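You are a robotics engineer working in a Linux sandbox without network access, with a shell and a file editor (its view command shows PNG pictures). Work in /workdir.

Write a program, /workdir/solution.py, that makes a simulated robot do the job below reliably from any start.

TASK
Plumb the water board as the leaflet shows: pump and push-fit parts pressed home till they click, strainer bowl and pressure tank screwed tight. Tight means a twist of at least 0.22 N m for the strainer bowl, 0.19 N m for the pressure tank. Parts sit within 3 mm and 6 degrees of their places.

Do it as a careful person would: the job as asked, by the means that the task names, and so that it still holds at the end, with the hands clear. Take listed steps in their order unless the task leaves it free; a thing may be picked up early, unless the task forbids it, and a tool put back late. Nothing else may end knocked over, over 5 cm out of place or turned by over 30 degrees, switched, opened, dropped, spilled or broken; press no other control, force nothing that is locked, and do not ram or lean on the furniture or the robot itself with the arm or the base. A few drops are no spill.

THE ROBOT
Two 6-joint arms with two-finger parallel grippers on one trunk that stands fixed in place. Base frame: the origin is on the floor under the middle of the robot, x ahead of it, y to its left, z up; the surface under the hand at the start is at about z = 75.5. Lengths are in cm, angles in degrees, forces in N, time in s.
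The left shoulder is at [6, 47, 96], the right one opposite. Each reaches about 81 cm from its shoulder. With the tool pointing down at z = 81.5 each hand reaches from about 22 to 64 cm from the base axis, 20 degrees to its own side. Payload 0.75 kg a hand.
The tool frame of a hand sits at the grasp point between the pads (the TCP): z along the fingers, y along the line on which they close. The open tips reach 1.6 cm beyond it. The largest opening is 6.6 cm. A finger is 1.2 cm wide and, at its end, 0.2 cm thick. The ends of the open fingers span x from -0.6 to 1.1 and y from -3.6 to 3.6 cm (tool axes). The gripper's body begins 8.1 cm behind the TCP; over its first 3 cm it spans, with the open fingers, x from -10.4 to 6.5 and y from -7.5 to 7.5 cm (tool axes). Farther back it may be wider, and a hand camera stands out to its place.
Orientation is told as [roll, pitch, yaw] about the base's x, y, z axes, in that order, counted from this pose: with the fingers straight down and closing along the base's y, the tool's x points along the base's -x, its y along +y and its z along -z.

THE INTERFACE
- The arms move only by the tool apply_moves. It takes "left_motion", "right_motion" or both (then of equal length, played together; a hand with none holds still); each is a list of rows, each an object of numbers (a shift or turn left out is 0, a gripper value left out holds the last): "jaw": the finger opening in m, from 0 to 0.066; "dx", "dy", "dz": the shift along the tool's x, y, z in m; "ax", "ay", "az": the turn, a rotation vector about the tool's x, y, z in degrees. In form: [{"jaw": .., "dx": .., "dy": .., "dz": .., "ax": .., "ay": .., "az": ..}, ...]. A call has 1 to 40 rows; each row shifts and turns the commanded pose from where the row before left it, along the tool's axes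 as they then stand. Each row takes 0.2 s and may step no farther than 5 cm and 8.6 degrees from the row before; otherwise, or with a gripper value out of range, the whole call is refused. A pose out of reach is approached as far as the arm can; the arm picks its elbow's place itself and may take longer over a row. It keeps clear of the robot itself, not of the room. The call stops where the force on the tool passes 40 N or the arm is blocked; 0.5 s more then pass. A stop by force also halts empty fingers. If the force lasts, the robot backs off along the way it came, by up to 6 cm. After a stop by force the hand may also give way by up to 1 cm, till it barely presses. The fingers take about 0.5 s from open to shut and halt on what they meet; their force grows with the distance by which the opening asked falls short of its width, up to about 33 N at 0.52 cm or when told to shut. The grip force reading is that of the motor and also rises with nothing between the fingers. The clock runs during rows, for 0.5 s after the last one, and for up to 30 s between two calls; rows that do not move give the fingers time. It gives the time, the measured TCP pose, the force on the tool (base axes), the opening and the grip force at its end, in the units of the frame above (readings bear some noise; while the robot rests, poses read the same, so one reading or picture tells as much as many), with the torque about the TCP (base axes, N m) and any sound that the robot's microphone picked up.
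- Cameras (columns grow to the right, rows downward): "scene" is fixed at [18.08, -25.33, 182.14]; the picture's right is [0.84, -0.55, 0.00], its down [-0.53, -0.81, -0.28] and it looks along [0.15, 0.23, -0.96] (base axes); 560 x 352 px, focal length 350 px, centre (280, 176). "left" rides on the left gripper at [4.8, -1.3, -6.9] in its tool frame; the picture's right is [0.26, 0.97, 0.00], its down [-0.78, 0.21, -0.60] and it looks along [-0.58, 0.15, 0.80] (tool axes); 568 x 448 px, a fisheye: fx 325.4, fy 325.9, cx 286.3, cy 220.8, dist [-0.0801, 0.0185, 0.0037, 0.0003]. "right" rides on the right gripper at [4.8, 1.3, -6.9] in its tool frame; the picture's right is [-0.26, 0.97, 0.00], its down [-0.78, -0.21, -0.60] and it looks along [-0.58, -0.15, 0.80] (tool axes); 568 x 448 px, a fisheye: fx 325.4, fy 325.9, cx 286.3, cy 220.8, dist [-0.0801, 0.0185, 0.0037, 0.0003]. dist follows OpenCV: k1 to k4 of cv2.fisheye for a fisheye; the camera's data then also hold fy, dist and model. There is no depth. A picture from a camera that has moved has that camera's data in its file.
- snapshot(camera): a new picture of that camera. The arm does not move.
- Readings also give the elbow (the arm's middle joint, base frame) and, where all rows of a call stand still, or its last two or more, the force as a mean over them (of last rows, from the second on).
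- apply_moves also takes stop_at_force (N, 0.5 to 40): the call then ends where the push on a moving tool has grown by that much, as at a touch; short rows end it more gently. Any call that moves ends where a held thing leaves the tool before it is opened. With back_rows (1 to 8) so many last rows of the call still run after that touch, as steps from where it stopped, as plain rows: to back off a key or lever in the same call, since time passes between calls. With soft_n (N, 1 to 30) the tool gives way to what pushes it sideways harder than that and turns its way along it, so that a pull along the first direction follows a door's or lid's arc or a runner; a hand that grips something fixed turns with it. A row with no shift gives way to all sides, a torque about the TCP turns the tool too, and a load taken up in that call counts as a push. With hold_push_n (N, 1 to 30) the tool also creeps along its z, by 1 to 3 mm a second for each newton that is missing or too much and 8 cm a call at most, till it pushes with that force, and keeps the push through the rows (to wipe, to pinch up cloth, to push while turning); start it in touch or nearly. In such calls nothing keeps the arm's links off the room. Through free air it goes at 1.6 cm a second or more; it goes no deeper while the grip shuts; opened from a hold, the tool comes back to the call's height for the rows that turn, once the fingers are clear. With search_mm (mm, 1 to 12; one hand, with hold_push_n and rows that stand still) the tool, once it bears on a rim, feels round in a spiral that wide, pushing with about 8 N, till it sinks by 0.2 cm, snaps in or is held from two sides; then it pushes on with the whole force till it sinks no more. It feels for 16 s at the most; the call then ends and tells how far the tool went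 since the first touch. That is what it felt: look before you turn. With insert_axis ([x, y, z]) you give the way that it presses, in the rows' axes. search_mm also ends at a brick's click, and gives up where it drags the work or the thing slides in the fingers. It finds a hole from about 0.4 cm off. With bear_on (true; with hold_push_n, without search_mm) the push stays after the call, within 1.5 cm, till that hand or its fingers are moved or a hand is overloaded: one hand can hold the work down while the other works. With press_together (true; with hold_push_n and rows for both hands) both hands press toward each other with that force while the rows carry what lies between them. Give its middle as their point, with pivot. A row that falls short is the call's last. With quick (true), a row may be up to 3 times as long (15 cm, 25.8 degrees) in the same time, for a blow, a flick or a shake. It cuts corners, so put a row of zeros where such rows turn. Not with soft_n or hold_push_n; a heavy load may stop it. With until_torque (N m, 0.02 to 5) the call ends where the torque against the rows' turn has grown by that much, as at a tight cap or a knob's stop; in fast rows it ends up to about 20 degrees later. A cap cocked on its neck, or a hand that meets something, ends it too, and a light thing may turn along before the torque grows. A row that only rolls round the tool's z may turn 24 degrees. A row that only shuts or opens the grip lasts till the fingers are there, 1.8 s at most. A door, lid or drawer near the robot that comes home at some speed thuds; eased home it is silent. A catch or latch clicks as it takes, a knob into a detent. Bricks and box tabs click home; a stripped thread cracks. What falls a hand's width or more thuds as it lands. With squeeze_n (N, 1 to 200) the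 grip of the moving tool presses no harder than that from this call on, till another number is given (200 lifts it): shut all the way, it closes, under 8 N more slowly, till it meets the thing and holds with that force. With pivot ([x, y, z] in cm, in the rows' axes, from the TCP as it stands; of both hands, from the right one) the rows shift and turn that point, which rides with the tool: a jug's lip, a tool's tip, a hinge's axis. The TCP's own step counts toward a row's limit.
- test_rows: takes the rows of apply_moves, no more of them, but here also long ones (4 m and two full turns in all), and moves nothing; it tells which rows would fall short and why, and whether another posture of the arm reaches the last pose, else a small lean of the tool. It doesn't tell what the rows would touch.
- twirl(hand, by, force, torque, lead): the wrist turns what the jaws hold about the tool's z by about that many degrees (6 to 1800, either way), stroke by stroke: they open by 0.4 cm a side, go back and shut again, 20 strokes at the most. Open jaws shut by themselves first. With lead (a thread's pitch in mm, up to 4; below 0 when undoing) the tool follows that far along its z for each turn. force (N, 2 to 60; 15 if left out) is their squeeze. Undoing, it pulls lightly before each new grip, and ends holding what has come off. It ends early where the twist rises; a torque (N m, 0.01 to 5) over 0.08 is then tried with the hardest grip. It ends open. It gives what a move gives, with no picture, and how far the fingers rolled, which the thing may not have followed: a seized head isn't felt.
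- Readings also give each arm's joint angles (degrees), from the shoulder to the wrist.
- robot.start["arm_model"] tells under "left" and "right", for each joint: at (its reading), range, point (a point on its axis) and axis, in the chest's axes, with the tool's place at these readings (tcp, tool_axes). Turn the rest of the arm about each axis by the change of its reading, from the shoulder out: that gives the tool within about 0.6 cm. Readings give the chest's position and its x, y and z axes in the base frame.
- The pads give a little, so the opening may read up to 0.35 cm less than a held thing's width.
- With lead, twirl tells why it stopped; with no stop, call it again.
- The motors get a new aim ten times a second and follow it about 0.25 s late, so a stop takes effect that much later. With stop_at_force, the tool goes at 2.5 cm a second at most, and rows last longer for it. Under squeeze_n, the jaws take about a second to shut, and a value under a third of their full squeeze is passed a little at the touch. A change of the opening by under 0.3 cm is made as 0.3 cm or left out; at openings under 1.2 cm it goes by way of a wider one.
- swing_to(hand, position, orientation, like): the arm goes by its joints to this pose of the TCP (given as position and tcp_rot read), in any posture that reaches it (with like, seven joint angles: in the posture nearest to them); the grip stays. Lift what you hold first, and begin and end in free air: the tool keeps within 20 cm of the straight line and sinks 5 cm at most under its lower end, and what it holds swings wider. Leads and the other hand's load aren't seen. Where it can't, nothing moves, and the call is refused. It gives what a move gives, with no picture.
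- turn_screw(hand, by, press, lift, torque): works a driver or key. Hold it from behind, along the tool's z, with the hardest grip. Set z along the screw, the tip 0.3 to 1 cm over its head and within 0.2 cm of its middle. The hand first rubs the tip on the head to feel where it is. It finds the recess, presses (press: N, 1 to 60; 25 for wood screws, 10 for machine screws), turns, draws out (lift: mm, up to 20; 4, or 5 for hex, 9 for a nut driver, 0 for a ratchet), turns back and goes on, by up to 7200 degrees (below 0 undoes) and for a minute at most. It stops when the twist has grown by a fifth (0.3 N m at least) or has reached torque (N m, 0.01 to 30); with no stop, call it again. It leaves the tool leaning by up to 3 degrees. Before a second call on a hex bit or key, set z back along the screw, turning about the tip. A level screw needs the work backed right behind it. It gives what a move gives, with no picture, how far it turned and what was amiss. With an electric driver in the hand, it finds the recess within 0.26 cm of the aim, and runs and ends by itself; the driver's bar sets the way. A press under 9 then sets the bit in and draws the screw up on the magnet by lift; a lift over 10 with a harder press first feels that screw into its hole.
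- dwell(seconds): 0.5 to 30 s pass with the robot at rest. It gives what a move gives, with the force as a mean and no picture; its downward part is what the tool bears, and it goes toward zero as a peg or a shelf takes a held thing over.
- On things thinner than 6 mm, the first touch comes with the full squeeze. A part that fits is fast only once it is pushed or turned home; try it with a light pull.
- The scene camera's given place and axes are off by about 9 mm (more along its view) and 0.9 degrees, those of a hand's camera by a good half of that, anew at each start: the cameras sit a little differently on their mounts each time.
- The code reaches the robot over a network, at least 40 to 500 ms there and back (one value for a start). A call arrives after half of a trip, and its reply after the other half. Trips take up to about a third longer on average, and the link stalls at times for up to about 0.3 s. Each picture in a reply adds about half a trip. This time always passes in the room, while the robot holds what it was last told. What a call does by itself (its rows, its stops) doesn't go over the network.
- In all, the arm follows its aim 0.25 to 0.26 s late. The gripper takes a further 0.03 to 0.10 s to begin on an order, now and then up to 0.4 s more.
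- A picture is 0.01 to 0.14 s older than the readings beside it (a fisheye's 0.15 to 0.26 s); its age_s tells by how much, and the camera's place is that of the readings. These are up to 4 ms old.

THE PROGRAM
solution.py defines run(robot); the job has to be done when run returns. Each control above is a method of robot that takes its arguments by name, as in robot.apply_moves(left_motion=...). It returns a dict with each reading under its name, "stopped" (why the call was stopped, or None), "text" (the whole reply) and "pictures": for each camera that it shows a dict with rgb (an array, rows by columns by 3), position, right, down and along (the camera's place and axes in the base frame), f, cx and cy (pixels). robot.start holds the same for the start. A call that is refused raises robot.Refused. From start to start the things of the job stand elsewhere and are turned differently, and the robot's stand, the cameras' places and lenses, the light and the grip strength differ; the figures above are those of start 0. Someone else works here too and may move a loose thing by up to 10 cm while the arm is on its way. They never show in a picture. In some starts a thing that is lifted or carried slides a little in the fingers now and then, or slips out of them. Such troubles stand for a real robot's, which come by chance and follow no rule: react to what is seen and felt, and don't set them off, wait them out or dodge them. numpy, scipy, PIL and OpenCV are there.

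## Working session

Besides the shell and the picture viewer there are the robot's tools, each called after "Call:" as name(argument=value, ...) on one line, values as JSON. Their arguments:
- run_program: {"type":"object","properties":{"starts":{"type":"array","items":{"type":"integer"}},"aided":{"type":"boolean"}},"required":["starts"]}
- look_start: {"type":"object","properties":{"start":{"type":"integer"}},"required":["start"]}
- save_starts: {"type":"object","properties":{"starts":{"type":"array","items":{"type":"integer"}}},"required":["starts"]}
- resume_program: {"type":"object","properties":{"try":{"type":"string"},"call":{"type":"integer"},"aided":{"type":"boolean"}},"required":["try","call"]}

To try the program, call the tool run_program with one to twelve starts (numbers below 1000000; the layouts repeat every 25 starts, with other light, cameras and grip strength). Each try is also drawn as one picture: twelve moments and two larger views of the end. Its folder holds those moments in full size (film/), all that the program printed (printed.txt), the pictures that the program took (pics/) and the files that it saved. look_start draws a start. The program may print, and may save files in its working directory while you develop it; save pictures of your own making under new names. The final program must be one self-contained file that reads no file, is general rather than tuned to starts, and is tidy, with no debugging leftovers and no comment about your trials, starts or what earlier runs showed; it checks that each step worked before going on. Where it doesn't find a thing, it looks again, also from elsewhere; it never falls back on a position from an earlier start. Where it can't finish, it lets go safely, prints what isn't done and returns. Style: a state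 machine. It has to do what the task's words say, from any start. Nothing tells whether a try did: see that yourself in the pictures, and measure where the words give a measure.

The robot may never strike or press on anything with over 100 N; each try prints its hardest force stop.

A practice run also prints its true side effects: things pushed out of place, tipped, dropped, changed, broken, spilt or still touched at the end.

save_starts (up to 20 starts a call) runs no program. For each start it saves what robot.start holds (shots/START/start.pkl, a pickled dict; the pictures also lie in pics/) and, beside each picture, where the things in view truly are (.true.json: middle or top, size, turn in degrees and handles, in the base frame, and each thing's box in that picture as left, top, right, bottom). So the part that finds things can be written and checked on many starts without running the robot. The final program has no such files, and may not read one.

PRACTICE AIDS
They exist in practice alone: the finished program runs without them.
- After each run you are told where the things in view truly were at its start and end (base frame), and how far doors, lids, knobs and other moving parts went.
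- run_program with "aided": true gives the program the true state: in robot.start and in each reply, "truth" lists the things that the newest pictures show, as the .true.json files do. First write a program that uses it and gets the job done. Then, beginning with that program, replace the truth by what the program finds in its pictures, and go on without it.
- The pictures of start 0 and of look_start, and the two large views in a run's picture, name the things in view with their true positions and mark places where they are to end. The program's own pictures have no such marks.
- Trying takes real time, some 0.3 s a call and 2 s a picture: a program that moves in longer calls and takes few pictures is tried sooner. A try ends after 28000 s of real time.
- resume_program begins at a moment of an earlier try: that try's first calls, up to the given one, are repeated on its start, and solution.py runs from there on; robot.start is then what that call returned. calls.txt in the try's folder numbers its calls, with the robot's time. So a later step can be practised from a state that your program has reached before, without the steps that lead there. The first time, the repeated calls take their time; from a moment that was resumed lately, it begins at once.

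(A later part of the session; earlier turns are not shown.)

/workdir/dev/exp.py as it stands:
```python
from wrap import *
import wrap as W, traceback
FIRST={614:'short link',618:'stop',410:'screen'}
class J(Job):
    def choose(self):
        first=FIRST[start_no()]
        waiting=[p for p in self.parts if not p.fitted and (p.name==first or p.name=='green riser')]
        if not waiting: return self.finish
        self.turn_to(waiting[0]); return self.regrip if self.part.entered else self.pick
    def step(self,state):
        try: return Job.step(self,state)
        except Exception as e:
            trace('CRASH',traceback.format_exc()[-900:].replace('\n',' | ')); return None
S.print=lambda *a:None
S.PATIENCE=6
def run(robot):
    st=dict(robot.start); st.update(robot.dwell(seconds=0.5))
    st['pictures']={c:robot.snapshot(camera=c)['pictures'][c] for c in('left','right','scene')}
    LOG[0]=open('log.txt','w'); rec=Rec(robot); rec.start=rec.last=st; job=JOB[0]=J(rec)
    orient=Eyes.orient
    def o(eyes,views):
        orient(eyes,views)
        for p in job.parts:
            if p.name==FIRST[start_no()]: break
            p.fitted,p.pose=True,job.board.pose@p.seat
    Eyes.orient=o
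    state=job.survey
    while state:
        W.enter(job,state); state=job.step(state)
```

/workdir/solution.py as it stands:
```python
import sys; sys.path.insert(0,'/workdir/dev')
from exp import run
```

```bash
cd /workdir; cp tmp/solution_053.py solution.py; cat tmp/rc.txt | cut -c1-150; echo; grep -v -E "settle|creep|sink" runs/055_start410/log.txt | cut -c1-420 | tail -20
```

```text
10 1 gauge [82.4 25.4] 79.5 NONE 5s
226 17 screen [76.9 11.6] 79.2 NONE 5s
90 7 tank [ 80.5 -21.7] 78.7 grip 17.3
186 14 tank [ 77.4 -31.2] 73.2 grip 10.6
9 1 gauge [81.7 23.3] 79.3 RAKE left fix 35.7 lean 10 z 5.7 q [ 22.  68.  42. -29.  17.  62.] start [80.4 21.1 74.7] by [0.8 1.4 0. ] tilt 45 57s
308 20 short link [ 70.8 -12.5] 73.5 grip 14.4
87 7 tank [ 78.6 -24.5] 76.1 grip 9.8
15 1 gauge [79.8 23.9] 77.3 NONE 3s
267 17 tank [ 78.2 -27. ] 74.9 grip 15.4
342 22 short link [ 71.5 -15.6] 72.7 grip 8.9
120 8 screen [70.6  8.5] 75.3 grip 13.8
225 17 screen [75.6  7. ] 80.3 NONE 6s
234 17 screen [69.9  3.8] 77.2 RAKE left fix 39.0 lean 0 z 5.7 q [  38.   69.   37.   -8.   28. -144.] start [69.2  1.3 74.7] by [1.7 6.4 0. ] tilt 45
39 3 screen [73.1  9.3] 77.0 RAKE left fix 45.2 lean 30 z 5.7 q [ 28.  68.  42.  42.  17. -56.] start [72.5  7.  74.5] by [1.7 6.4 0. ] tilt 28 55s
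101 7 tank [ 79.6 -21.7] 77.8 grip 16.1
127 9 long link [68.6 -8.8] 73.4 grip 11.5
113 8 screen [68.5  5.5] 75.1 grip 11.4
119 8 screen [72.  16.5] 72.7 grip 6.8
103 7 tank [ 82.4 -22.4] 80.3 NONE 4s
1 1 stop [80.6 39.7] 75.0 RAKE left fix 21.3 lean 30 z 4.6 q [   2.   69.   47.   83.   17. -109.] start [83.  38.3 74.6] by [-5.7  3.3  0. ] tilt 36 
261 17 tank [ 77.5 -29. ] 73.7 grip 16.8
6 1 gauge [79.8 25.8] 76.9 RAKE left fix 45.1 lean 10 z 4.6 q [ 17.  69.  41.  20.  19. -65.] start [79.8 22.4 74.7] by [0.  6.6 0. ] tilt 45 14s
203 15 stop [82.3 35.3] 77.2 RAKE left fix 31.2 lean 10 z 5.7 q [ 8. 68. 41. 24. 21. 93.] start [83.  32.6 74.7] by [-1.7  6.4  0. ] tilt 45 43s
130 9 long link [ 72.7 -18. ] 72.7 grip 11.1
176 14 short link [70.9  1.5] 79.3 NONE 7s
301 19 tank [ 83.5 -29.2] 79.5 grip 16.8
123 8 tank [ 79.8 -27.1] 76.5 RAKE left lay 75.2 lean 10 z 4.6 23s
96 7 tank [ 76.9 -26.5] 73.8 grip 9.5
296 19 tank [ 78.3 -24.8] 75.6 grip 11.0
18 2 short link [69.4 -7.5] 74.8 grip 33.4
121 8 tank [ 75.8 -23.6] 73.6 grip 9.3
242 17 short link [ 76.2 -14.3] 77.4 RAKE left lay 63.5 lean 30 z 4.6 17s
316 20 short link [ 70.8 -10. ] 74.6 grip 29.7
8 1 gauge [85.1 28.3] 81.3 NONE 6s
163 13 tank [ 75.2 -24. ] 72.9 grip 9.5
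152 10 screen [83.9 33.4] 79.1 NONE 5s
304 20 short link [68.3 -5.3] 75.0 RAKE left lay 43.1 lean 10 z 4.6 18s
375 24 gauge [67.9 -3.5] 75.6 RAKE left lay 54.4 lean 30 z 4.6 15s
45 4 screen [70.8 -2.5] 78.6 RAKE left lay 55.2 lean 20 z 4.6 15s
51 4 screen [69.1  7.3] 74.5 grip 10.2
110 8 screen [68.4  9. ] 73.1 grip 5.8
145 10 screen [81.  29.9] 77.0 RAKE left fix 29.3 lean 10 z 5.7 q [ 11.  68.  43.  30.  20. 103.] start [81.7 27.4 74.7] by [-1.7  6.4  0. ] tilt 45 7
140 9 tank [ 79.4 -26.4] 76.2 grip 10.6
287 19 tank [ 80.9 -24.3] 78.2 grip 14.8
178 14 short link [66.3  2.8] 74.8 grip 16.8
5 1 gauge [81.2 29.3] 77.3 RAKE left fix 32.9 lean 20 z 5.7 q [  12.   69.   43.   60.   18. -105.] start [82.2 25.7 74.7] by [-1.7  6.4  0. ] tilt 45
83 5 gauge [77.2 31.8] 72.9 grip 10.9
278 18 stop [70.9  8.4] 75.5 RAKE left fix 33.2 lean 10 z 5.7 q [  36.   69.   36.  -19.   34. -135.] start [70.9  5.6 74.6] by [0.  6.6 0. ] tilt 36 
31 3 screen [69.1  1.2] 78.0 RAKE left fix 30.1 lean 10 z 5.7 q [ 31.  70.  38.  32.  24. -79.] start [70.8  2.9 74.7] by [-4.7 -4.7  0. ] tilt 45 52s
71 4 long link [66.7 -5.5] 73.5 grip 16.1
171 14 short link [67.3  4.7] 74.5 grip 31.0
32 3 screen [65.8  2.1] 74.8 RAKE left fix 26.3 lean 0 z 5.7 q [ 39.  66.  42.  -1.  27. -15.] start [65.8 -0.9 74.7] by [0.  6.6 0. ] tilt 45 46s
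111 8 screen [68.6  9.7] 73.0 grip 7.0
207 15 stop [80.5 38.4] 75.1 grip 13.8
185 14 tank [ 76.  -27.5] 72.7 grip 11.1
299 19 tank [ 79.9 -25. ] 77.1 grip 16.2
150 10 screen [80.6 36.9] 75.3 RAKE left fix 27.0 lean 20 z 4.6 q [   4.   69.   46.   72.   19. -119.] start [82.1 34.3 74.7] by [-3.3  5.7  0. ] til
275 18 stop [71.3  9. ] 75.6 RAKE left fix 29.3 lean 40 z 5.7 q [ 29.  69.  42.  48.  20. -69.] start [71.3  6.2 74.5] by [0.  6.6 0. ] tilt 20 47s
206 15 stop [83.6 41.5] 77.8 RAKE left fix 34.2 lean 10 z 5.7 q [   5.   69.   40.  -25.   19. -111.] start [84.9 43.7 74.7] by [-3.3 -5.7  0. ] tilt 
134 9 tank [ 78.8 -28.2] 75.2 grip 9.4

 142 spot share=0.86 n=67 step=[0.68 -0.91 -0.01 0.03 -0.02 0.18] pic=43 err=[-0.55 0.16 4.14] tilt 0.8/0
 142 way fix 2.04 lean=19.17 w=1.05
 142 == align green riser t=539.20 cpu=52.14 real=03:59:33
 146 anchor share=0.85 n=403 pic=44
 146 anchor share=0.84 n=255 pic=45
 146 spot share=0.86 n=88 step=[0.22 0.13 -0.00 0.01 0.00 -0.01] pic=46 err=[3.84 -23.50 8.06] tilt 0.4/0
 146 == dip green riser t=547.40 cpu=53.02 real=04:00:04
 149 anchor share=0.83 n=342 pic=47
 149 anchor share=0.82 n=249 pic=48
 149 spot share=0.84 n=85 step=[0.04 0.09 -0.00 -0.01 0.00 -0.01] pic=49 err=[3.78 -23.55 6.12] tilt 0.1/0
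 155 over 1 h=2.04 xy=[0.03 -0.06] tilt=[0.07 0.17 -0.06] F=[-14.60 9.70 1.30] T=[0.16 0.10 -0.01] w=1.05 s=
 160 touch h=1.49 xy=[0.00 -0.03] tilt=[0.24 0.50 -0.10] F=[-4.30 3.70 3.70] T=[0.08 0.14 -0.05] w=1.05 s=
 160 == enter green riser t=563.50 cpu=53.49 real=04:00:54
 161 dipped h=0.84 xy=[-0.06 0.02] tilt=[0.35 0.08 0.17] F=[5.50 -4.30 4.50] T=[0.05 0.19 -0.02] w=1.05 s=
 161 == press green riser t=564.80 cpu=53.51 real=04:00:58
 163 F9 h=0.29 xy=[-0.05 0.05] tilt=[0.38 -0.08 0.02] F=[-3.30 1.70 15.00] T=[0.17 0.17 -0.02] w=1.05 s=
 164 F16 h=0.20 xy=[-0.04 0.01] tilt=[0.33 -0.15 -0.00] F=[0.90 -1.40 19.20] T=[0.08 0.15 -0.07] w=1.05 s=snap
 165 == done green riser t=573.60 cpu=53.60 real=04:01:26
 167 == choose green riser t=577.50 cpu=53.63 real=04:01:34
 167 == finish green riser t=577.50 cpu=53.63 real=04:01:34
```

```bash
cd /workdir && grep -E "==|TROUBLE|CRASH|rake|way|located|gripped|laid" runs/056_start614/log.txt | cut -c1-230 | head -120
```

```text
   0 == survey pump t=446.70 cpu=1.34 real=04:19:53
  42 == choose pump t=496.90 cpu=23.07 real=04:22:29
  42 == pick short link t=496.90 cpu=23.08 real=04:22:29
  42 TROUBLE no grip on the short link is in reach 
  42 == recover short link t=496.90 cpu=26.01 real=04:22:32
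  42 == fetch_rake short link t=496.90 cpu=26.01 real=04:22:32
  42 == locate short link t=496.90 cpu=26.02 real=04:22:32
  52 located [65.77 -0.23 75.03] 
  52 == pick short link t=543.00 cpu=29.24 real=04:24:09
  52 TROUBLE no grip on the short link is in reach 
  52 == recover short link t=543.00 cpu=31.55 real=04:24:12
  52 == fetch_rake short link t=543.00 cpu=31.55 real=04:24:12
  52 == pick green riser t=543.00 cpu=31.56 real=04:24:12
  61 gripped miss=[-0.02 -0.05 0.36 0.04 -0.03 0.03] width=1.05 wanted=1.18 lean=0.00 tilt=0.05 q=[15.10 35.18 90.29 -3.50 57.60 3.50]
  61 == lift green riser t=571.10 cpu=44.45 real=04:25:27
  62 == inspect green riser t=575.20 cpu=44.48 real=04:25:40
  63 way fix 24.72 lean=1.02 w=1.05
  63 == rake green riser t=575.20 cpu=50.85 real=04:25:49
  63 rake at=[65.77 -0.23 75.03] foot=[65.77 5.77 74.66] by=[0.00 -6.60 0.00] tilt=45.00 q=[32.67 58.31 60.93 13.49 19.10 99.64]
  72 TROUBLE the left arm stopped in row 3 (left hand): the force on the tool passed its limit at 40 N (the readings are from after the stop); the commanded pose i 
  72 == recover green riser t=596.40 cpu=52.09 real=04:26:44
  75 == lift green riser t=603.70 cpu=52.16 real=04:27:02
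  76 == inspect green riser t=607.60 cpu=52.19 real=04:27:12
  77 way fix 24.55 lean=1.10 w=1.05
  77 == rake green riser t=607.60 cpu=57.42 real=04:27:19
  77 rake at=[65.77 -0.23 75.03] foot=[65.77 5.77 74.66] by=[0.00 -6.60 0.00] tilt=45.00 q=[32.59 58.36 60.69 14.03 19.59 99.07]
  87 TROUBLE the left arm stopped in row 3 (left hand): the force on the tool passed its limit at 40 N (the readings are from after the stop); the commanded pose i 
  87 == recover green riser t=625.70 cpu=57.62 real=04:27:56
  88 == lift green riser t=626.70 cpu=57.64 real=04:27:59
  89 == inspect green riser t=630.60 cpu=57.66 real=04:28:08
  90 way fix 24.48 lean=0.94 w=1.05
  90 == rake green riser t=630.60 cpu=63.83 real=04:28:16
  90 rake at=[65.77 -0.23 75.03] foot=[65.77 5.77 74.66] by=[0.00 -6.60 0.00] tilt=45.00 q=[32.64 58.35 60.63 13.24 19.69 99.88]
 100 TROUBLE the left arm stopped in row 3 (left hand): the force on the tool passed its limit at 40 N (the readings are from after the stop); the commanded pose i 
 100 == recover green riser t=649.90 cpu=64.04 real=04:29:08
 101 == lift green riser t=651.00 cpu=64.05 real=04:29:12
 102 == inspect green riser t=654.80 cpu=64.08 real=04:29:23
 103 way fix 24.46 lean=0.97 w=1.05
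 103 == rake green riser t=654.80 cpu=70.18 real=04:29:31
 103 rake at=[65.77 -0.23 75.03] foot=[65.77 5.77 74.66] by=[0.00 -6.60 0.00] tilt=45.00 q=[32.62 58.39 60.49 13.26 19.95 99.86]
 113 TROUBLE the left arm stopped in row 3 (left hand): the force on the tool passed its limit at 40 N (the readings are from after the stop); the commanded pose i 
 113 == recover green riser t=674.00 cpu=70.40 real=04:30:27
 114 == lift green riser t=675.00 cpu=70.42 real=04:30:31
 115 == inspect green riser t=678.80 cpu=70.44 real=04:30:43
 116 way fix 24.46 lean=0.82 w=1.05
 116 == rake green riser t=678.80 cpu=76.85 real=04:30:52
 116 rake at=[65.77 -0.23 75.03] foot=[65.77 5.77 74.66] by=[0.00 -6.60 0.00] tilt=45.00 q=[32.68 58.37 60.48 12.57 19.95 100.57]
 126 TROUBLE the left arm stopped in row 3 (left hand): the force on the tool passed its limit at 40 N (the readings are from after the stop); the commanded pose i 
 126 == recover green riser t=698.30 cpu=77.09 real=04:31:58
 127 == lift green riser t=699.30 cpu=77.10 real=04:32:02
 128 == inspect green riser t=703.10 cpu=77.13 real=04:32:15
 129 way fix 24.51 lean=0.71 w=1.05
 129 == rake green riser t=703.10 cpu=83.63 real=04:32:24
 129 rake at=[65.77 -0.23 75.03] foot=[65.77 5.77 74.66] by=[0.00 -6.60 0.00] tilt=45.00 q=[32.72 58.38 60.47 12.09 19.90 101.05]
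 140 TROUBLE the left arm stopped in row 3 (left hand): the force on the tool passed its limit at 40 N (the readings are from after the stop); the commanded pose i 
 140 == recover green riser t=724.20 cpu=83.86 real=04:33:36
 141 == lift green riser t=725.20 cpu=83.87 real=04:33:40
 142 == inspect green riser t=729.20 cpu=83.90 real=04:33:54
 143 == put_away green riser t=729.20 cpu=83.95 real=04:33:57
 151 laid miss=[-0.32 -0.35 0.04 0.12 -0.05 0.12] F=[3.00 -0.20 15.50]
 153 == choose green riser t=746.90 cpu=85.56 real=04:34:58
 153 == pick short link t=746.90 cpu=85.56 real=04:34:58
 153 TROUBLE no grip on the short link is in reach 
 153 == recover short link t=746.90 cpu=86.96 real=04:34:59
 153 == fetch_rake short link t=746.90 cpu=86.96 real=04:34:59
 153 == locate short link t=746.90 cpu=86.97 real=04:34:59
 164 located [65.68 -1.06 75.03] 
 164 == pick short link t=771.10 cpu=90.31 real=04:36:10
 164 TROUBLE no grip on the short link is in reach 
 164 == recover short link t=771.10 cpu=93.30 real=04:36:13
 164 == fetch_rake short link t=771.10 cpu=93.31 real=04:36:13
 164 == pick red riser t=771.10 cpu=93.31 real=04:36:13
 173 gripped miss=[0.00 0.25 0.05 0.00 0.01 -0.02] width=1.05 wanted=1.18 lean=0.00 tilt=0.02 q=[8.69 32.49 92.97 -3.41 57.89 -0.80]
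 173 == lift red riser t=799.90 cpu=105.97 real=04:37:33
 174 == inspect red riser t=804.00 cpu=106.00 real=04:37:48
 175 way fix 22.81 lean=1.66 w=1.05
 175 == rake red riser t=804.00 cpu=112.11 real=04:37:56
 175 rake at=[65.68 -1.06 75.03] foot=[65.68 4.94 74.66] by=[0.00 -6.60 0.00] tilt=45.00 q=[34.76 56.98 60.75 0.46 21.36 -77.02]
 203 raked at=[65.33 -6.76 75.03]
 203 == inspect red riser t=864.80 cpu=116.58 real=04:41:47
 204 way lay 39.44 lean=1.64 w=1.05
 204 == set_down red riser t=864.80 cpu=119.59 real=04:42:01
 209 laid miss=[-0.12 -0.37 0.00 0.18 -0.09 0.21] F=[3.20 -4.10 15.90]
 211 == again red riser t=885.10 cpu=121.10 real=04:43:00
 211 == pick red riser t=885.10 cpu=121.10 real=04:43:00
 222 gripped miss=[-0.06 0.11 -0.09 0.02 -0.06 -0.06] width=1.05 wanted=1.18 lean=30.00 tilt=30.18 q=[62.28 52.80 58.75 0.20 35.66 1.00]
 222 == lift red riser t=909.60 cpu=129.94 real=04:44:16
 223 == inspect red riser t=914.50 cpu=129.97 real=04:44:33
 224 way fix 24.79 lean=29.39 w=1.05
 224 == rake red riser t=914.50 cpu=133.08 real=04:44:39
 224 rake at=[65.33 -6.76 75.03] foot=[65.33 -0.36 74.52] by=[0.00 -6.60 0.00] tilt=28.00 q=[34.19 67.91 42.88 50.75 23.27 -84.57]
 251 raked at=[65.35 -12.29 75.03]
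 251 == inspect red riser t=970.40 cpu=136.93 real=04:48:24
 252 way fix 27.09 lean=28.63 w=1.05
 252 == rake red riser t=970.40 cpu=138.92 real=04:48:35
 252 rake at=[65.35 -12.29 75.03] foot=[67.01 -6.11 74.45] by=[-0.93 -3.48 0.00] tilt=20.00 q=[31.00 64.83 45.02 32.64 25.68 -56.53]
 274 raked at=[64.84 -14.76 75.03]
 274 == inspect red riser t=1019.60 cpu=141.63 real=04:51:14
 275 way None inf lean=30.21 w=1.05
 275 == put_away red riser t=1019.60 cpu=141.75 real=04:51:21
 282 laid miss=[0.23 -0.51 0.46 0.04 0.23 0.02] F=[-2.70 1.10 12.10]
 284 == choose red riser t=1037.00 cpu=143.23 real=04:52:08
 284 == pick short link t=1037.00 cpu=143.23 real=04:52:08
 296 gripped miss=[-0.09 0.18 -0.10 -0.11 0.02 0.07] width=1.05 wanted=1.16 lean=57.96 tilt=33.80 q=[28.67 58.73 58.83 -16.10 27.82 -128.80]
 296 == lift short link t=1064.60 cpu=154.50 real=04:53:21
 297 == inspect short link t=1069.30 cpu=154.52 real=04:53:34
 298 way pass 14.44 lean=56.03 w=1.05
 298 == hand_over short link t=1069.30 cpu=154.71 real=04:53:36
 314 gripped miss=[0.33 0.08 0.15 0.08 0.01 -0.20] width=1.02 wanted=1.16 lean=31.47 tilt=62.05 q=[36.98 25.32 79.14 61.88 71.12 1.20]
 317 == inspect short link t=1094.80 cpu=155.13 real=04:54:55
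 318 way fix 2.41 lean=29.10 w=1.02
 318 == align short link t=1094.80 cpu=155.31 real=04:54:58
 322 == dip short link t=1100.50 cpu=156.09 real=04:55:21
 335 == enter short link t=1117.50 cpu=156.90 real=04:56:21
 338 == press short link t=1118.70 cpu=157.28 real=04:56:31
 343 == done short link t=1129.40 cpu=157.37 real=04:57:08
 345 == choose short link t=1133.00 cpu=157.39 real=04:57:17
 345 == pick green riser t=1133.00 cpu=157.39 real=04:57:17
 354 gripped miss=[0.00 -0.11 0.33 0.02 -0.02 0.05] width=1.05 wanted=1.18 lean=20.00 tilt=19.90 q=[29.05 31.86 97.34 -2.91 33.91 -1.40]
 354 == lift green riser t=1145.50 cpu=159.14 real=04:57:51
```

```bash
cd /workdir && grep -E "==|TROUBLE|CRASH|rake|way|located|gripped|laid" runs/055_start410/log.txt | cut -c1-210 | sed -n 8,52p; echo; awk '$1>=63 && $1<=76' runs/056_start614/log.txt | grep -v "==" | cut -c1-200; awk '$1>=63 && $1<=76' runs/056_start614/moves.txt | cut -c1-170
```

```text
  56 == align screen t=379.60 cpu=32.51 real=03:51:25
  61 == dip screen t=401.90 cpu=39.54 real=03:52:45
  72 == enter screen t=416.20 cpu=40.33 real=03:53:33
  75 == settle_in screen t=420.80 cpu=40.37 real=03:53:48
  78 == release screen t=422.10 cpu=41.11 real=03:53:59
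  82 TROUBLE the screen does not lie in its seat 
  82 == recover screen t=427.40 cpu=41.58 real=03:54:17
  86 == locate screen t=441.50 cpu=41.74 real=03:54:46
  96 located [37.23 18.57 77.53] 
  96 == pick screen t=459.60 cpu=44.90 real=03:55:38
 107 gripped miss=[0.07 0.25 0.06 -0.07 -0.02 -0.13] width=2.35 wanted=2.30 lean=0.00 tilt=0.08 q=[40.40 28.90 102.28 4.00 49.45 103.80]
 107 == lift screen t=485.20 cpu=46.39 real=03:56:34
 108 == inspect screen t=489.40 cpu=46.42 real=03:56:46
 109 way fix 1.11 lean=0.66 w=2.35
 109 == align screen t=489.40 cpu=47.13 real=03:56:49
 113 == dip screen t=500.00 cpu=47.71 real=03:57:24
 123 == enter screen t=511.60 cpu=48.27 real=03:58:02
 124 == settle_in screen t=513.10 cpu=48.29 real=03:58:07
 126 == release screen t=513.10 cpu=48.70 real=03:58:13
 130 == judge screen t=517.70 cpu=49.26 real=03:58:28
 130 == done screen t=517.70 cpu=49.26 real=03:58:28
 130 == choose screen t=517.70 cpu=49.27 real=03:58:28
 130 == pick green riser t=517.70 cpu=49.27 real=03:58:28
 140 gripped miss=[0.23 0.23 -0.23 -0.08 0.00 -0.11] width=1.07 wanted=1.18 lean=20.00 tilt=19.96 q=[14.94 33.88 96.02 -21.92 51.03 97.50]
 140 == lift green riser t=535.00 cpu=51.39 real=03:59:11
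 141 == inspect green riser t=539.20 cpu=51.43 real=03:59:30
 142 way fix 2.04 lean=19.17 w=1.05
 142 == align green riser t=539.20 cpu=52.14 real=03:59:33
 146 == dip green riser t=547.40 cpu=53.02 real=04:00:04
 160 == enter green riser t=563.50 cpu=53.49 real=04:00:54
 161 == press green riser t=564.80 cpu=53.51 real=04:00:58
 165 == done green riser t=573.60 cpu=53.60 real=04:01:26
 167 == choose green riser t=577.50 cpu=53.63 real=04:01:34
 167 == finish green riser t=577.50 cpu=53.63 real=04:01:34

  63 spot share=0.73 n=39 step=[-0.04 -1.06 -0.00 0.13 -0.02 0.04] pic=5 err=[0.53 -1.07 0.12] tilt 0.7/0
  63 way fix 24.72 lean=1.02 w=1.05
  63 rake at=[65.77 -0.23 75.03] foot=[65.77 5.77 74.66] by=[0.00 -6.60 0.00] tilt=45.00 q=[32.67 58.31 60.93 13.49 19.10 99.64]
  64 settle miss=[0.09 -0.02 -0.27] tilt=0.37 strain=[0.13 1.65 -0.76 -0.14 -0.25 0.74] trim=[-0.03 0.04 -0.08 0.08 -0.00 -0.19]
  65 settle miss=[0.05 0.01 -0.14] tilt=0.21 strain=[0.11 1.57 -0.57 -0.20 -0.07 0.32] trim=[-0.03 0.13 -0.19 0.03 0.08 -0.12]
  66 creep mark=2.24 miss=[0.05 0.00 0.04] F=[-15.90 11.20 4.90] lag=2.24
  67 creep mark=1.34 miss=[0.01 -0.02 -0.03] F=[-12.50 6.80 5.50] lag=2.24
  68 creep mark=0.44 miss=[0.05 -0.04 0.05] F=[-15.40 9.90 6.30] lag=2.24
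  69 creep mark=0 miss=[0.02 -0.00 -0.03] F=[-13.60 7.60 5.70] lag=2.24
  70 creep mark=5.70 miss=[0.09 -0.00 0.08] F=[-18.10 12.60 4.80] lag=1.18
  71 creep mark=4.80 miss=[0.11 -0.06 0.09] F=[-21.30 15.10 5.80] lag=1.18
  72 TROUBLE the left arm stopped in row 3 (left hand): the force on the tool passed its limit at 40 N (the readings are from after the stop); the commanded pose i 
64 left 18 t587.0 [62.52, 9.0, 80.54] F[-15.5, 10.3, 4.1] T[0.26, 0.28, -0.15] w1.05 g33.6 None {"left joints allow a turn about the tool's z of": [280.0, -70.0]}
65 left 1 t588.0 [62.55, 8.96, 80.4] F[-12.8, 7.9, 3.8] T[0.27, 0.3, -0.11] w1.05 g33.2 None {"left joints allow a turn about the tool's z of": [280.0, -70.0]}
66 left 3 t589.2 [62.56, 8.93, 79.46] F[-15.9, 11.2, 4.9] T[0.07, 0.25, -0.06] w1.05 g33.1 None {"left joints allow a turn about the tool's z of": [280.0, -70.0]}
67 left 3 t590.5 [62.57, 8.94, 78.64] F[-12.5, 6.8, 5.5] T[0.19, 0.29, -0.09] w1.05 g32.7 None {"left joints allow a turn about the tool's z of": [270.0, -70.0]}
68 left 3 t591.7 [62.54, 8.93, 77.67] F[-15.4, 9.9, 6.3] T[0.25, 0.3, -0.1] w1.05 g33.0 None {"left joints allow a turn about the tool's z of": [270.0, -70.0]}
69 left 2 t592.8 [62.55, 8.9, 77.31] F[-13.6, 7.6, 5.7] T[0.19, 0.28, -0.1] w1.05 g32.3 None {"left joints allow a turn about the tool's z of": [270.0, -70.0]}
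70 left 3 t594.0 [62.54, 8.06, 77.18] F[-18.1, 12.6, 4.8] T[-0.2, -0.28, 0.07] w1.05 g32.9 None {"left joints allow a turn about the tool's z of": [280.0, -70.0]}
71 left 3 t595.2 [62.58, 7.3, 77.18] F[-21.3, 15.1, 5.8] T[-0.23, -0.24, 0.01] w1.05 g33.3 None {"left joints allow a turn about the tool's z of": [280.0, -70.0]}
72 left 3 t596.4 [62.58, 7.34, 77.08] F[-11.1, 7.4, 4.0] T[-0.38, -0.42, -0.03] w1.05 g32.7 stopped in row 3 (left hand): the force on the tool passed its limit at 40 N (
73 left 2 t597.4 [62.58, 7.34, 77.1] F[-5.2, 5.4, 1.0] T[-0.26, -0.32, 0.02] w1.05 g33.1 None {"left joints allow a turn about the tool's z of": [280.0, -70.0], 'stops so
75 right 24 t603.7 [34.95, -41.95, 107.48] F[9.4, 3.1, 3.0] T[-0.04, -0.32, 0.04] w6.6 g0.1 None {"right joints allow a turn about the tool's z of": [170.0, -170.0], 'sto
76 left 16 t607.6 [62.45, 7.42, 80.61] F[18.0, -11.1, -7.2] T[-0.2, -0.3, 0.04] w1.05 g32.7 None {"left joints allow a turn about the tool's z of": [280.0, -70.0], 'stops
```

```bash
cd /workdir && awk '$1>=175 && $1<=195' runs/056_start614/log.txt | grep -v "==" | cut -c1-150; awk '$1>=176 && $1<=194' runs/056_start614/moves.txt | cut -c1-130;  python3 - <<'E'
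import json
for l in open('runs/056_start614/aims.txt'):
    a=json.loads(l)
    if 64<=a[0]<=73: print(a[0],a[3],a[4])
E
```

```text
 175 spot share=0.72 n=38 step=[-0.12 -1.40 -0.00 0.12 -0.00 0.11] pic=14 err=[0.64 -1.03 0.09] tilt 1.3/1
 175 way fix 22.81 lean=1.66 w=1.05
 175 rake at=[65.68 -1.06 75.03] foot=[65.68 4.94 74.66] by=[0.00 -6.60 0.00] tilt=45.00 q=[34.76 56.98 60.75 0.46 21.36 -77.02]
 177 settle miss=[0.12 -0.03 -0.28] tilt=0.34 strain=[0.07 1.80 -1.21 0.18 0.30 -0.50] trim=[0.05 -0.11 0.19 -0.09 -0.14 0.23]
 178 settle miss=[0.09 0.00 -0.12] tilt=0.35 strain=[-0.16 1.61 -0.72 0.01 0.57 -0.26] trim=[0.04 -0.00 0.01 -0.09 -0.01 0.19]
 179 creep mark=2.22 miss=[0.10 -0.03 -0.15] F=[-10.70 6.40 3.80] lag=2.29
 180 creep mark=1.32 miss=[0.12 -0.04 -0.08] F=[-10.10 7.60 4.30] lag=2.29
 181 creep mark=0.42 miss=[-0.02 -0.03 -0.10] F=[-10.70 7.10 4.90] lag=2.29
 182 creep mark=0 miss=[0.03 -0.05 0.03] F=[-14.50 9.80 5.30] lag=2.29
 183 creep mark=5.75 miss=[0.14 0.03 0.09] F=[-18.60 14.10 4.50] lag=1.26
 184 creep mark=4.85 miss=[0.08 -0.05 0.13] F=[-18.50 13.60 4.80] lag=1.26
 185 creep mark=3.95 miss=[0.17 0.00 0.14] F=[-18.30 14.90 4.40] lag=1.26
 186 creep mark=3.05 miss=[0.14 -0.04 0.03] F=[-18.70 15.40 4.40] lag=1.26
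 187 creep mark=2.15 miss=[0.11 -0.06 0.00] F=[-19.30 17.30 4.40] lag=1.26
 188 creep mark=1.25 miss=[0.04 0.02 0.01] F=[-19.90 18.20 3.40] lag=1.26
 189 creep mark=0.35 miss=[0.12 -0.04 0.06] F=[-20.20 19.90 3.90] lag=1.26
 190 creep mark=0 miss=[0.05 0.02 -0.02] F=[-22.00 19.90 4.40] lag=1.26
176 right 24 t815.7 [34.92, -41.96, 107.52] F[9.5, 2.9, 2.9] T[-0.07, -0.33, 0.07] w6.6 g0.1 None {"right joints allow a turn abou
177 left 18 t821.1 [61.73, 8.22, 81.57] F[-14.4, 10.9, 4.0] T[0.28, 0.24, -0.04] w1.05 g32.3 None {"left joints allow a turn about
178 left 2 t822.2 [61.77, 8.19, 81.41] F[-4.4, 3.1, 3.7] T[0.14, 0.11, -0.06] w1.05 g32.9 None {"left joints allow a turn about th
179 left 2 t823.2 [61.75, 8.2, 80.68] F[-10.7, 6.4, 3.8] T[0.15, 0.36, 0.03] w1.05 g33.2 None {"left joints allow a turn about the
180 left 3 t824.4 [61.73, 8.2, 79.71] F[-10.1, 7.6, 4.3] T[0.18, 0.34, 0.05] w1.05 g33.4 None {"left joints allow a turn about the
181 left 3 t825.7 [61.85, 8.18, 78.82] F[-10.7, 7.1, 4.9] T[0.2, 0.37, 0.02] w1.05 g32.9 None {"left joints allow a turn about the
182 left 2 t826.8 [61.81, 8.18, 78.28] F[-14.5, 9.8, 5.3] T[0.18, 0.32, -0.02] w1.05 g33.0 None {"left joints allow a turn about t
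183 left 3 t828.0 [61.76, 7.31, 78.23] F[-18.6, 14.1, 4.5] T[-0.21, -0.21, 0.01] w1.05 g32.6 None {"left joints allow a turn about
184 left 3 t829.3 [61.84, 6.55, 78.17] F[-18.5, 13.6, 4.8] T[-0.28, -0.26, 0.01] w1.05 g33.1 None {"left joints allow a turn about
185 left 3 t830.5 [61.81, 5.66, 78.18] F[-18.3, 14.9, 4.4] T[-0.27, -0.29, -0.01] w1.05 g33.1 None {"left joints allow a turn abou
186 left 3 t831.7 [61.87, 4.83, 78.3] F[-18.7, 15.4, 4.4] T[-0.06, 0.06, 0.04] w1.05 g32.9 None {"left joints allow a turn about t
187 left 3 t833.0 [61.94, 3.99, 78.31] F[-19.3, 17.3, 4.4] T[-0.25, -0.19, -0.03] w1.05 g33.5 None {"left joints allow a turn abou
188 left 3 t834.2 [62.07, 3.07, 78.31] F[-19.9, 18.2, 3.4] T[-0.28, -0.22, 0.01] w1.05 g33.2 None {"left joints allow a turn about
189 left 3 t835.5 [62.01, 2.26, 78.25] F[-20.2, 19.9, 3.9] T[-0.27, -0.21, -0.02] w1.05 g33.4 None {"left joints allow a turn abou
190 left 2 t836.6 [62.1, 1.88, 78.35] F[-22.0, 19.9, 4.4] T[-0.24, -0.2, -0.04] w1.05 g32.9 None {"left joints allow a turn about 
191 left 15 t840.2 [62.2, 2.08, 81.66] F[21.4, -18.3, -6.4] T[-0.21, -0.29, -0.04] w1.05 g33.1 None {"left joints allow a turn abo
192 left 10 t842.9 [58.55, 4.54, 86.64] F[18.1, -16.3, -4.8] T[0.27, 0.33, 0.0] w1.05 g32.9 None {"left joints allow a turn about 
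193 right 11 t845.8 [55.63, -11.54, 92.7] F[-10.8, -8.9, 1.2] T[-0.12, 0.36, -0.02] w6.6 g0.1 None {"right joints allow a turn abo
64 [32.782, 54.08, 60.957, 11.144, 21.436, 102.248] [32.7, 54.4, 0.0, 62.0, 11.2, 21.8, 101.7]
65 [32.766, 54.278, 61.006, 11.23, 21.387, 101.992] [32.7, 54.6, 0.0, 62.0, 11.4, 21.5, 101.8]
66 [32.762, 55.188, 60.795, 11.556, 20.765, 101.822] [32.7, 55.6, 0.0, 61.8, 11.7, 20.8, 101.6]
67 [32.754, 56.227, 60.527, 11.888, 20.05, 101.102] [32.8, 56.6, 0.0, 61.6, 11.8, 19.9, 101.5]
68 [32.745, 57.308, 60.209, 12.236, 19.354, 100.705] [32.8, 57.7, 0.0, 61.4, 12.3, 19.3, 100.9]
69 [32.719, 57.869, 59.975, 12.703, 19.041, 100.21] [32.8, 58.2, 0.0, 61.0, 12.5, 19.0, 100.7]
70 [33.456, 58.864, 58.077, 11.987, 20.129, 101.53] [33.4, 59.3, 0.0, 59.0, 11.6, 19.9, 101.9]
71 [34.11, 59.952, 55.842, 10.554, 21.006, 103.449] [34.1, 60.4, 0.0, 56.6, 9.5, 21.2, 104.4]
72 [34.832, 61.144, 53.373, 8.518, 21.997, 106.011] [34.1, 60.7, 0.0, 55.8, 8.5, 22.3, 105.1]
73 [34.029, 58.915, 55.223, 8.934, 22.286, 104.572] [34.1, 60.7, 0.0, 55.8, 8.5, 22.4, 105.2]
```

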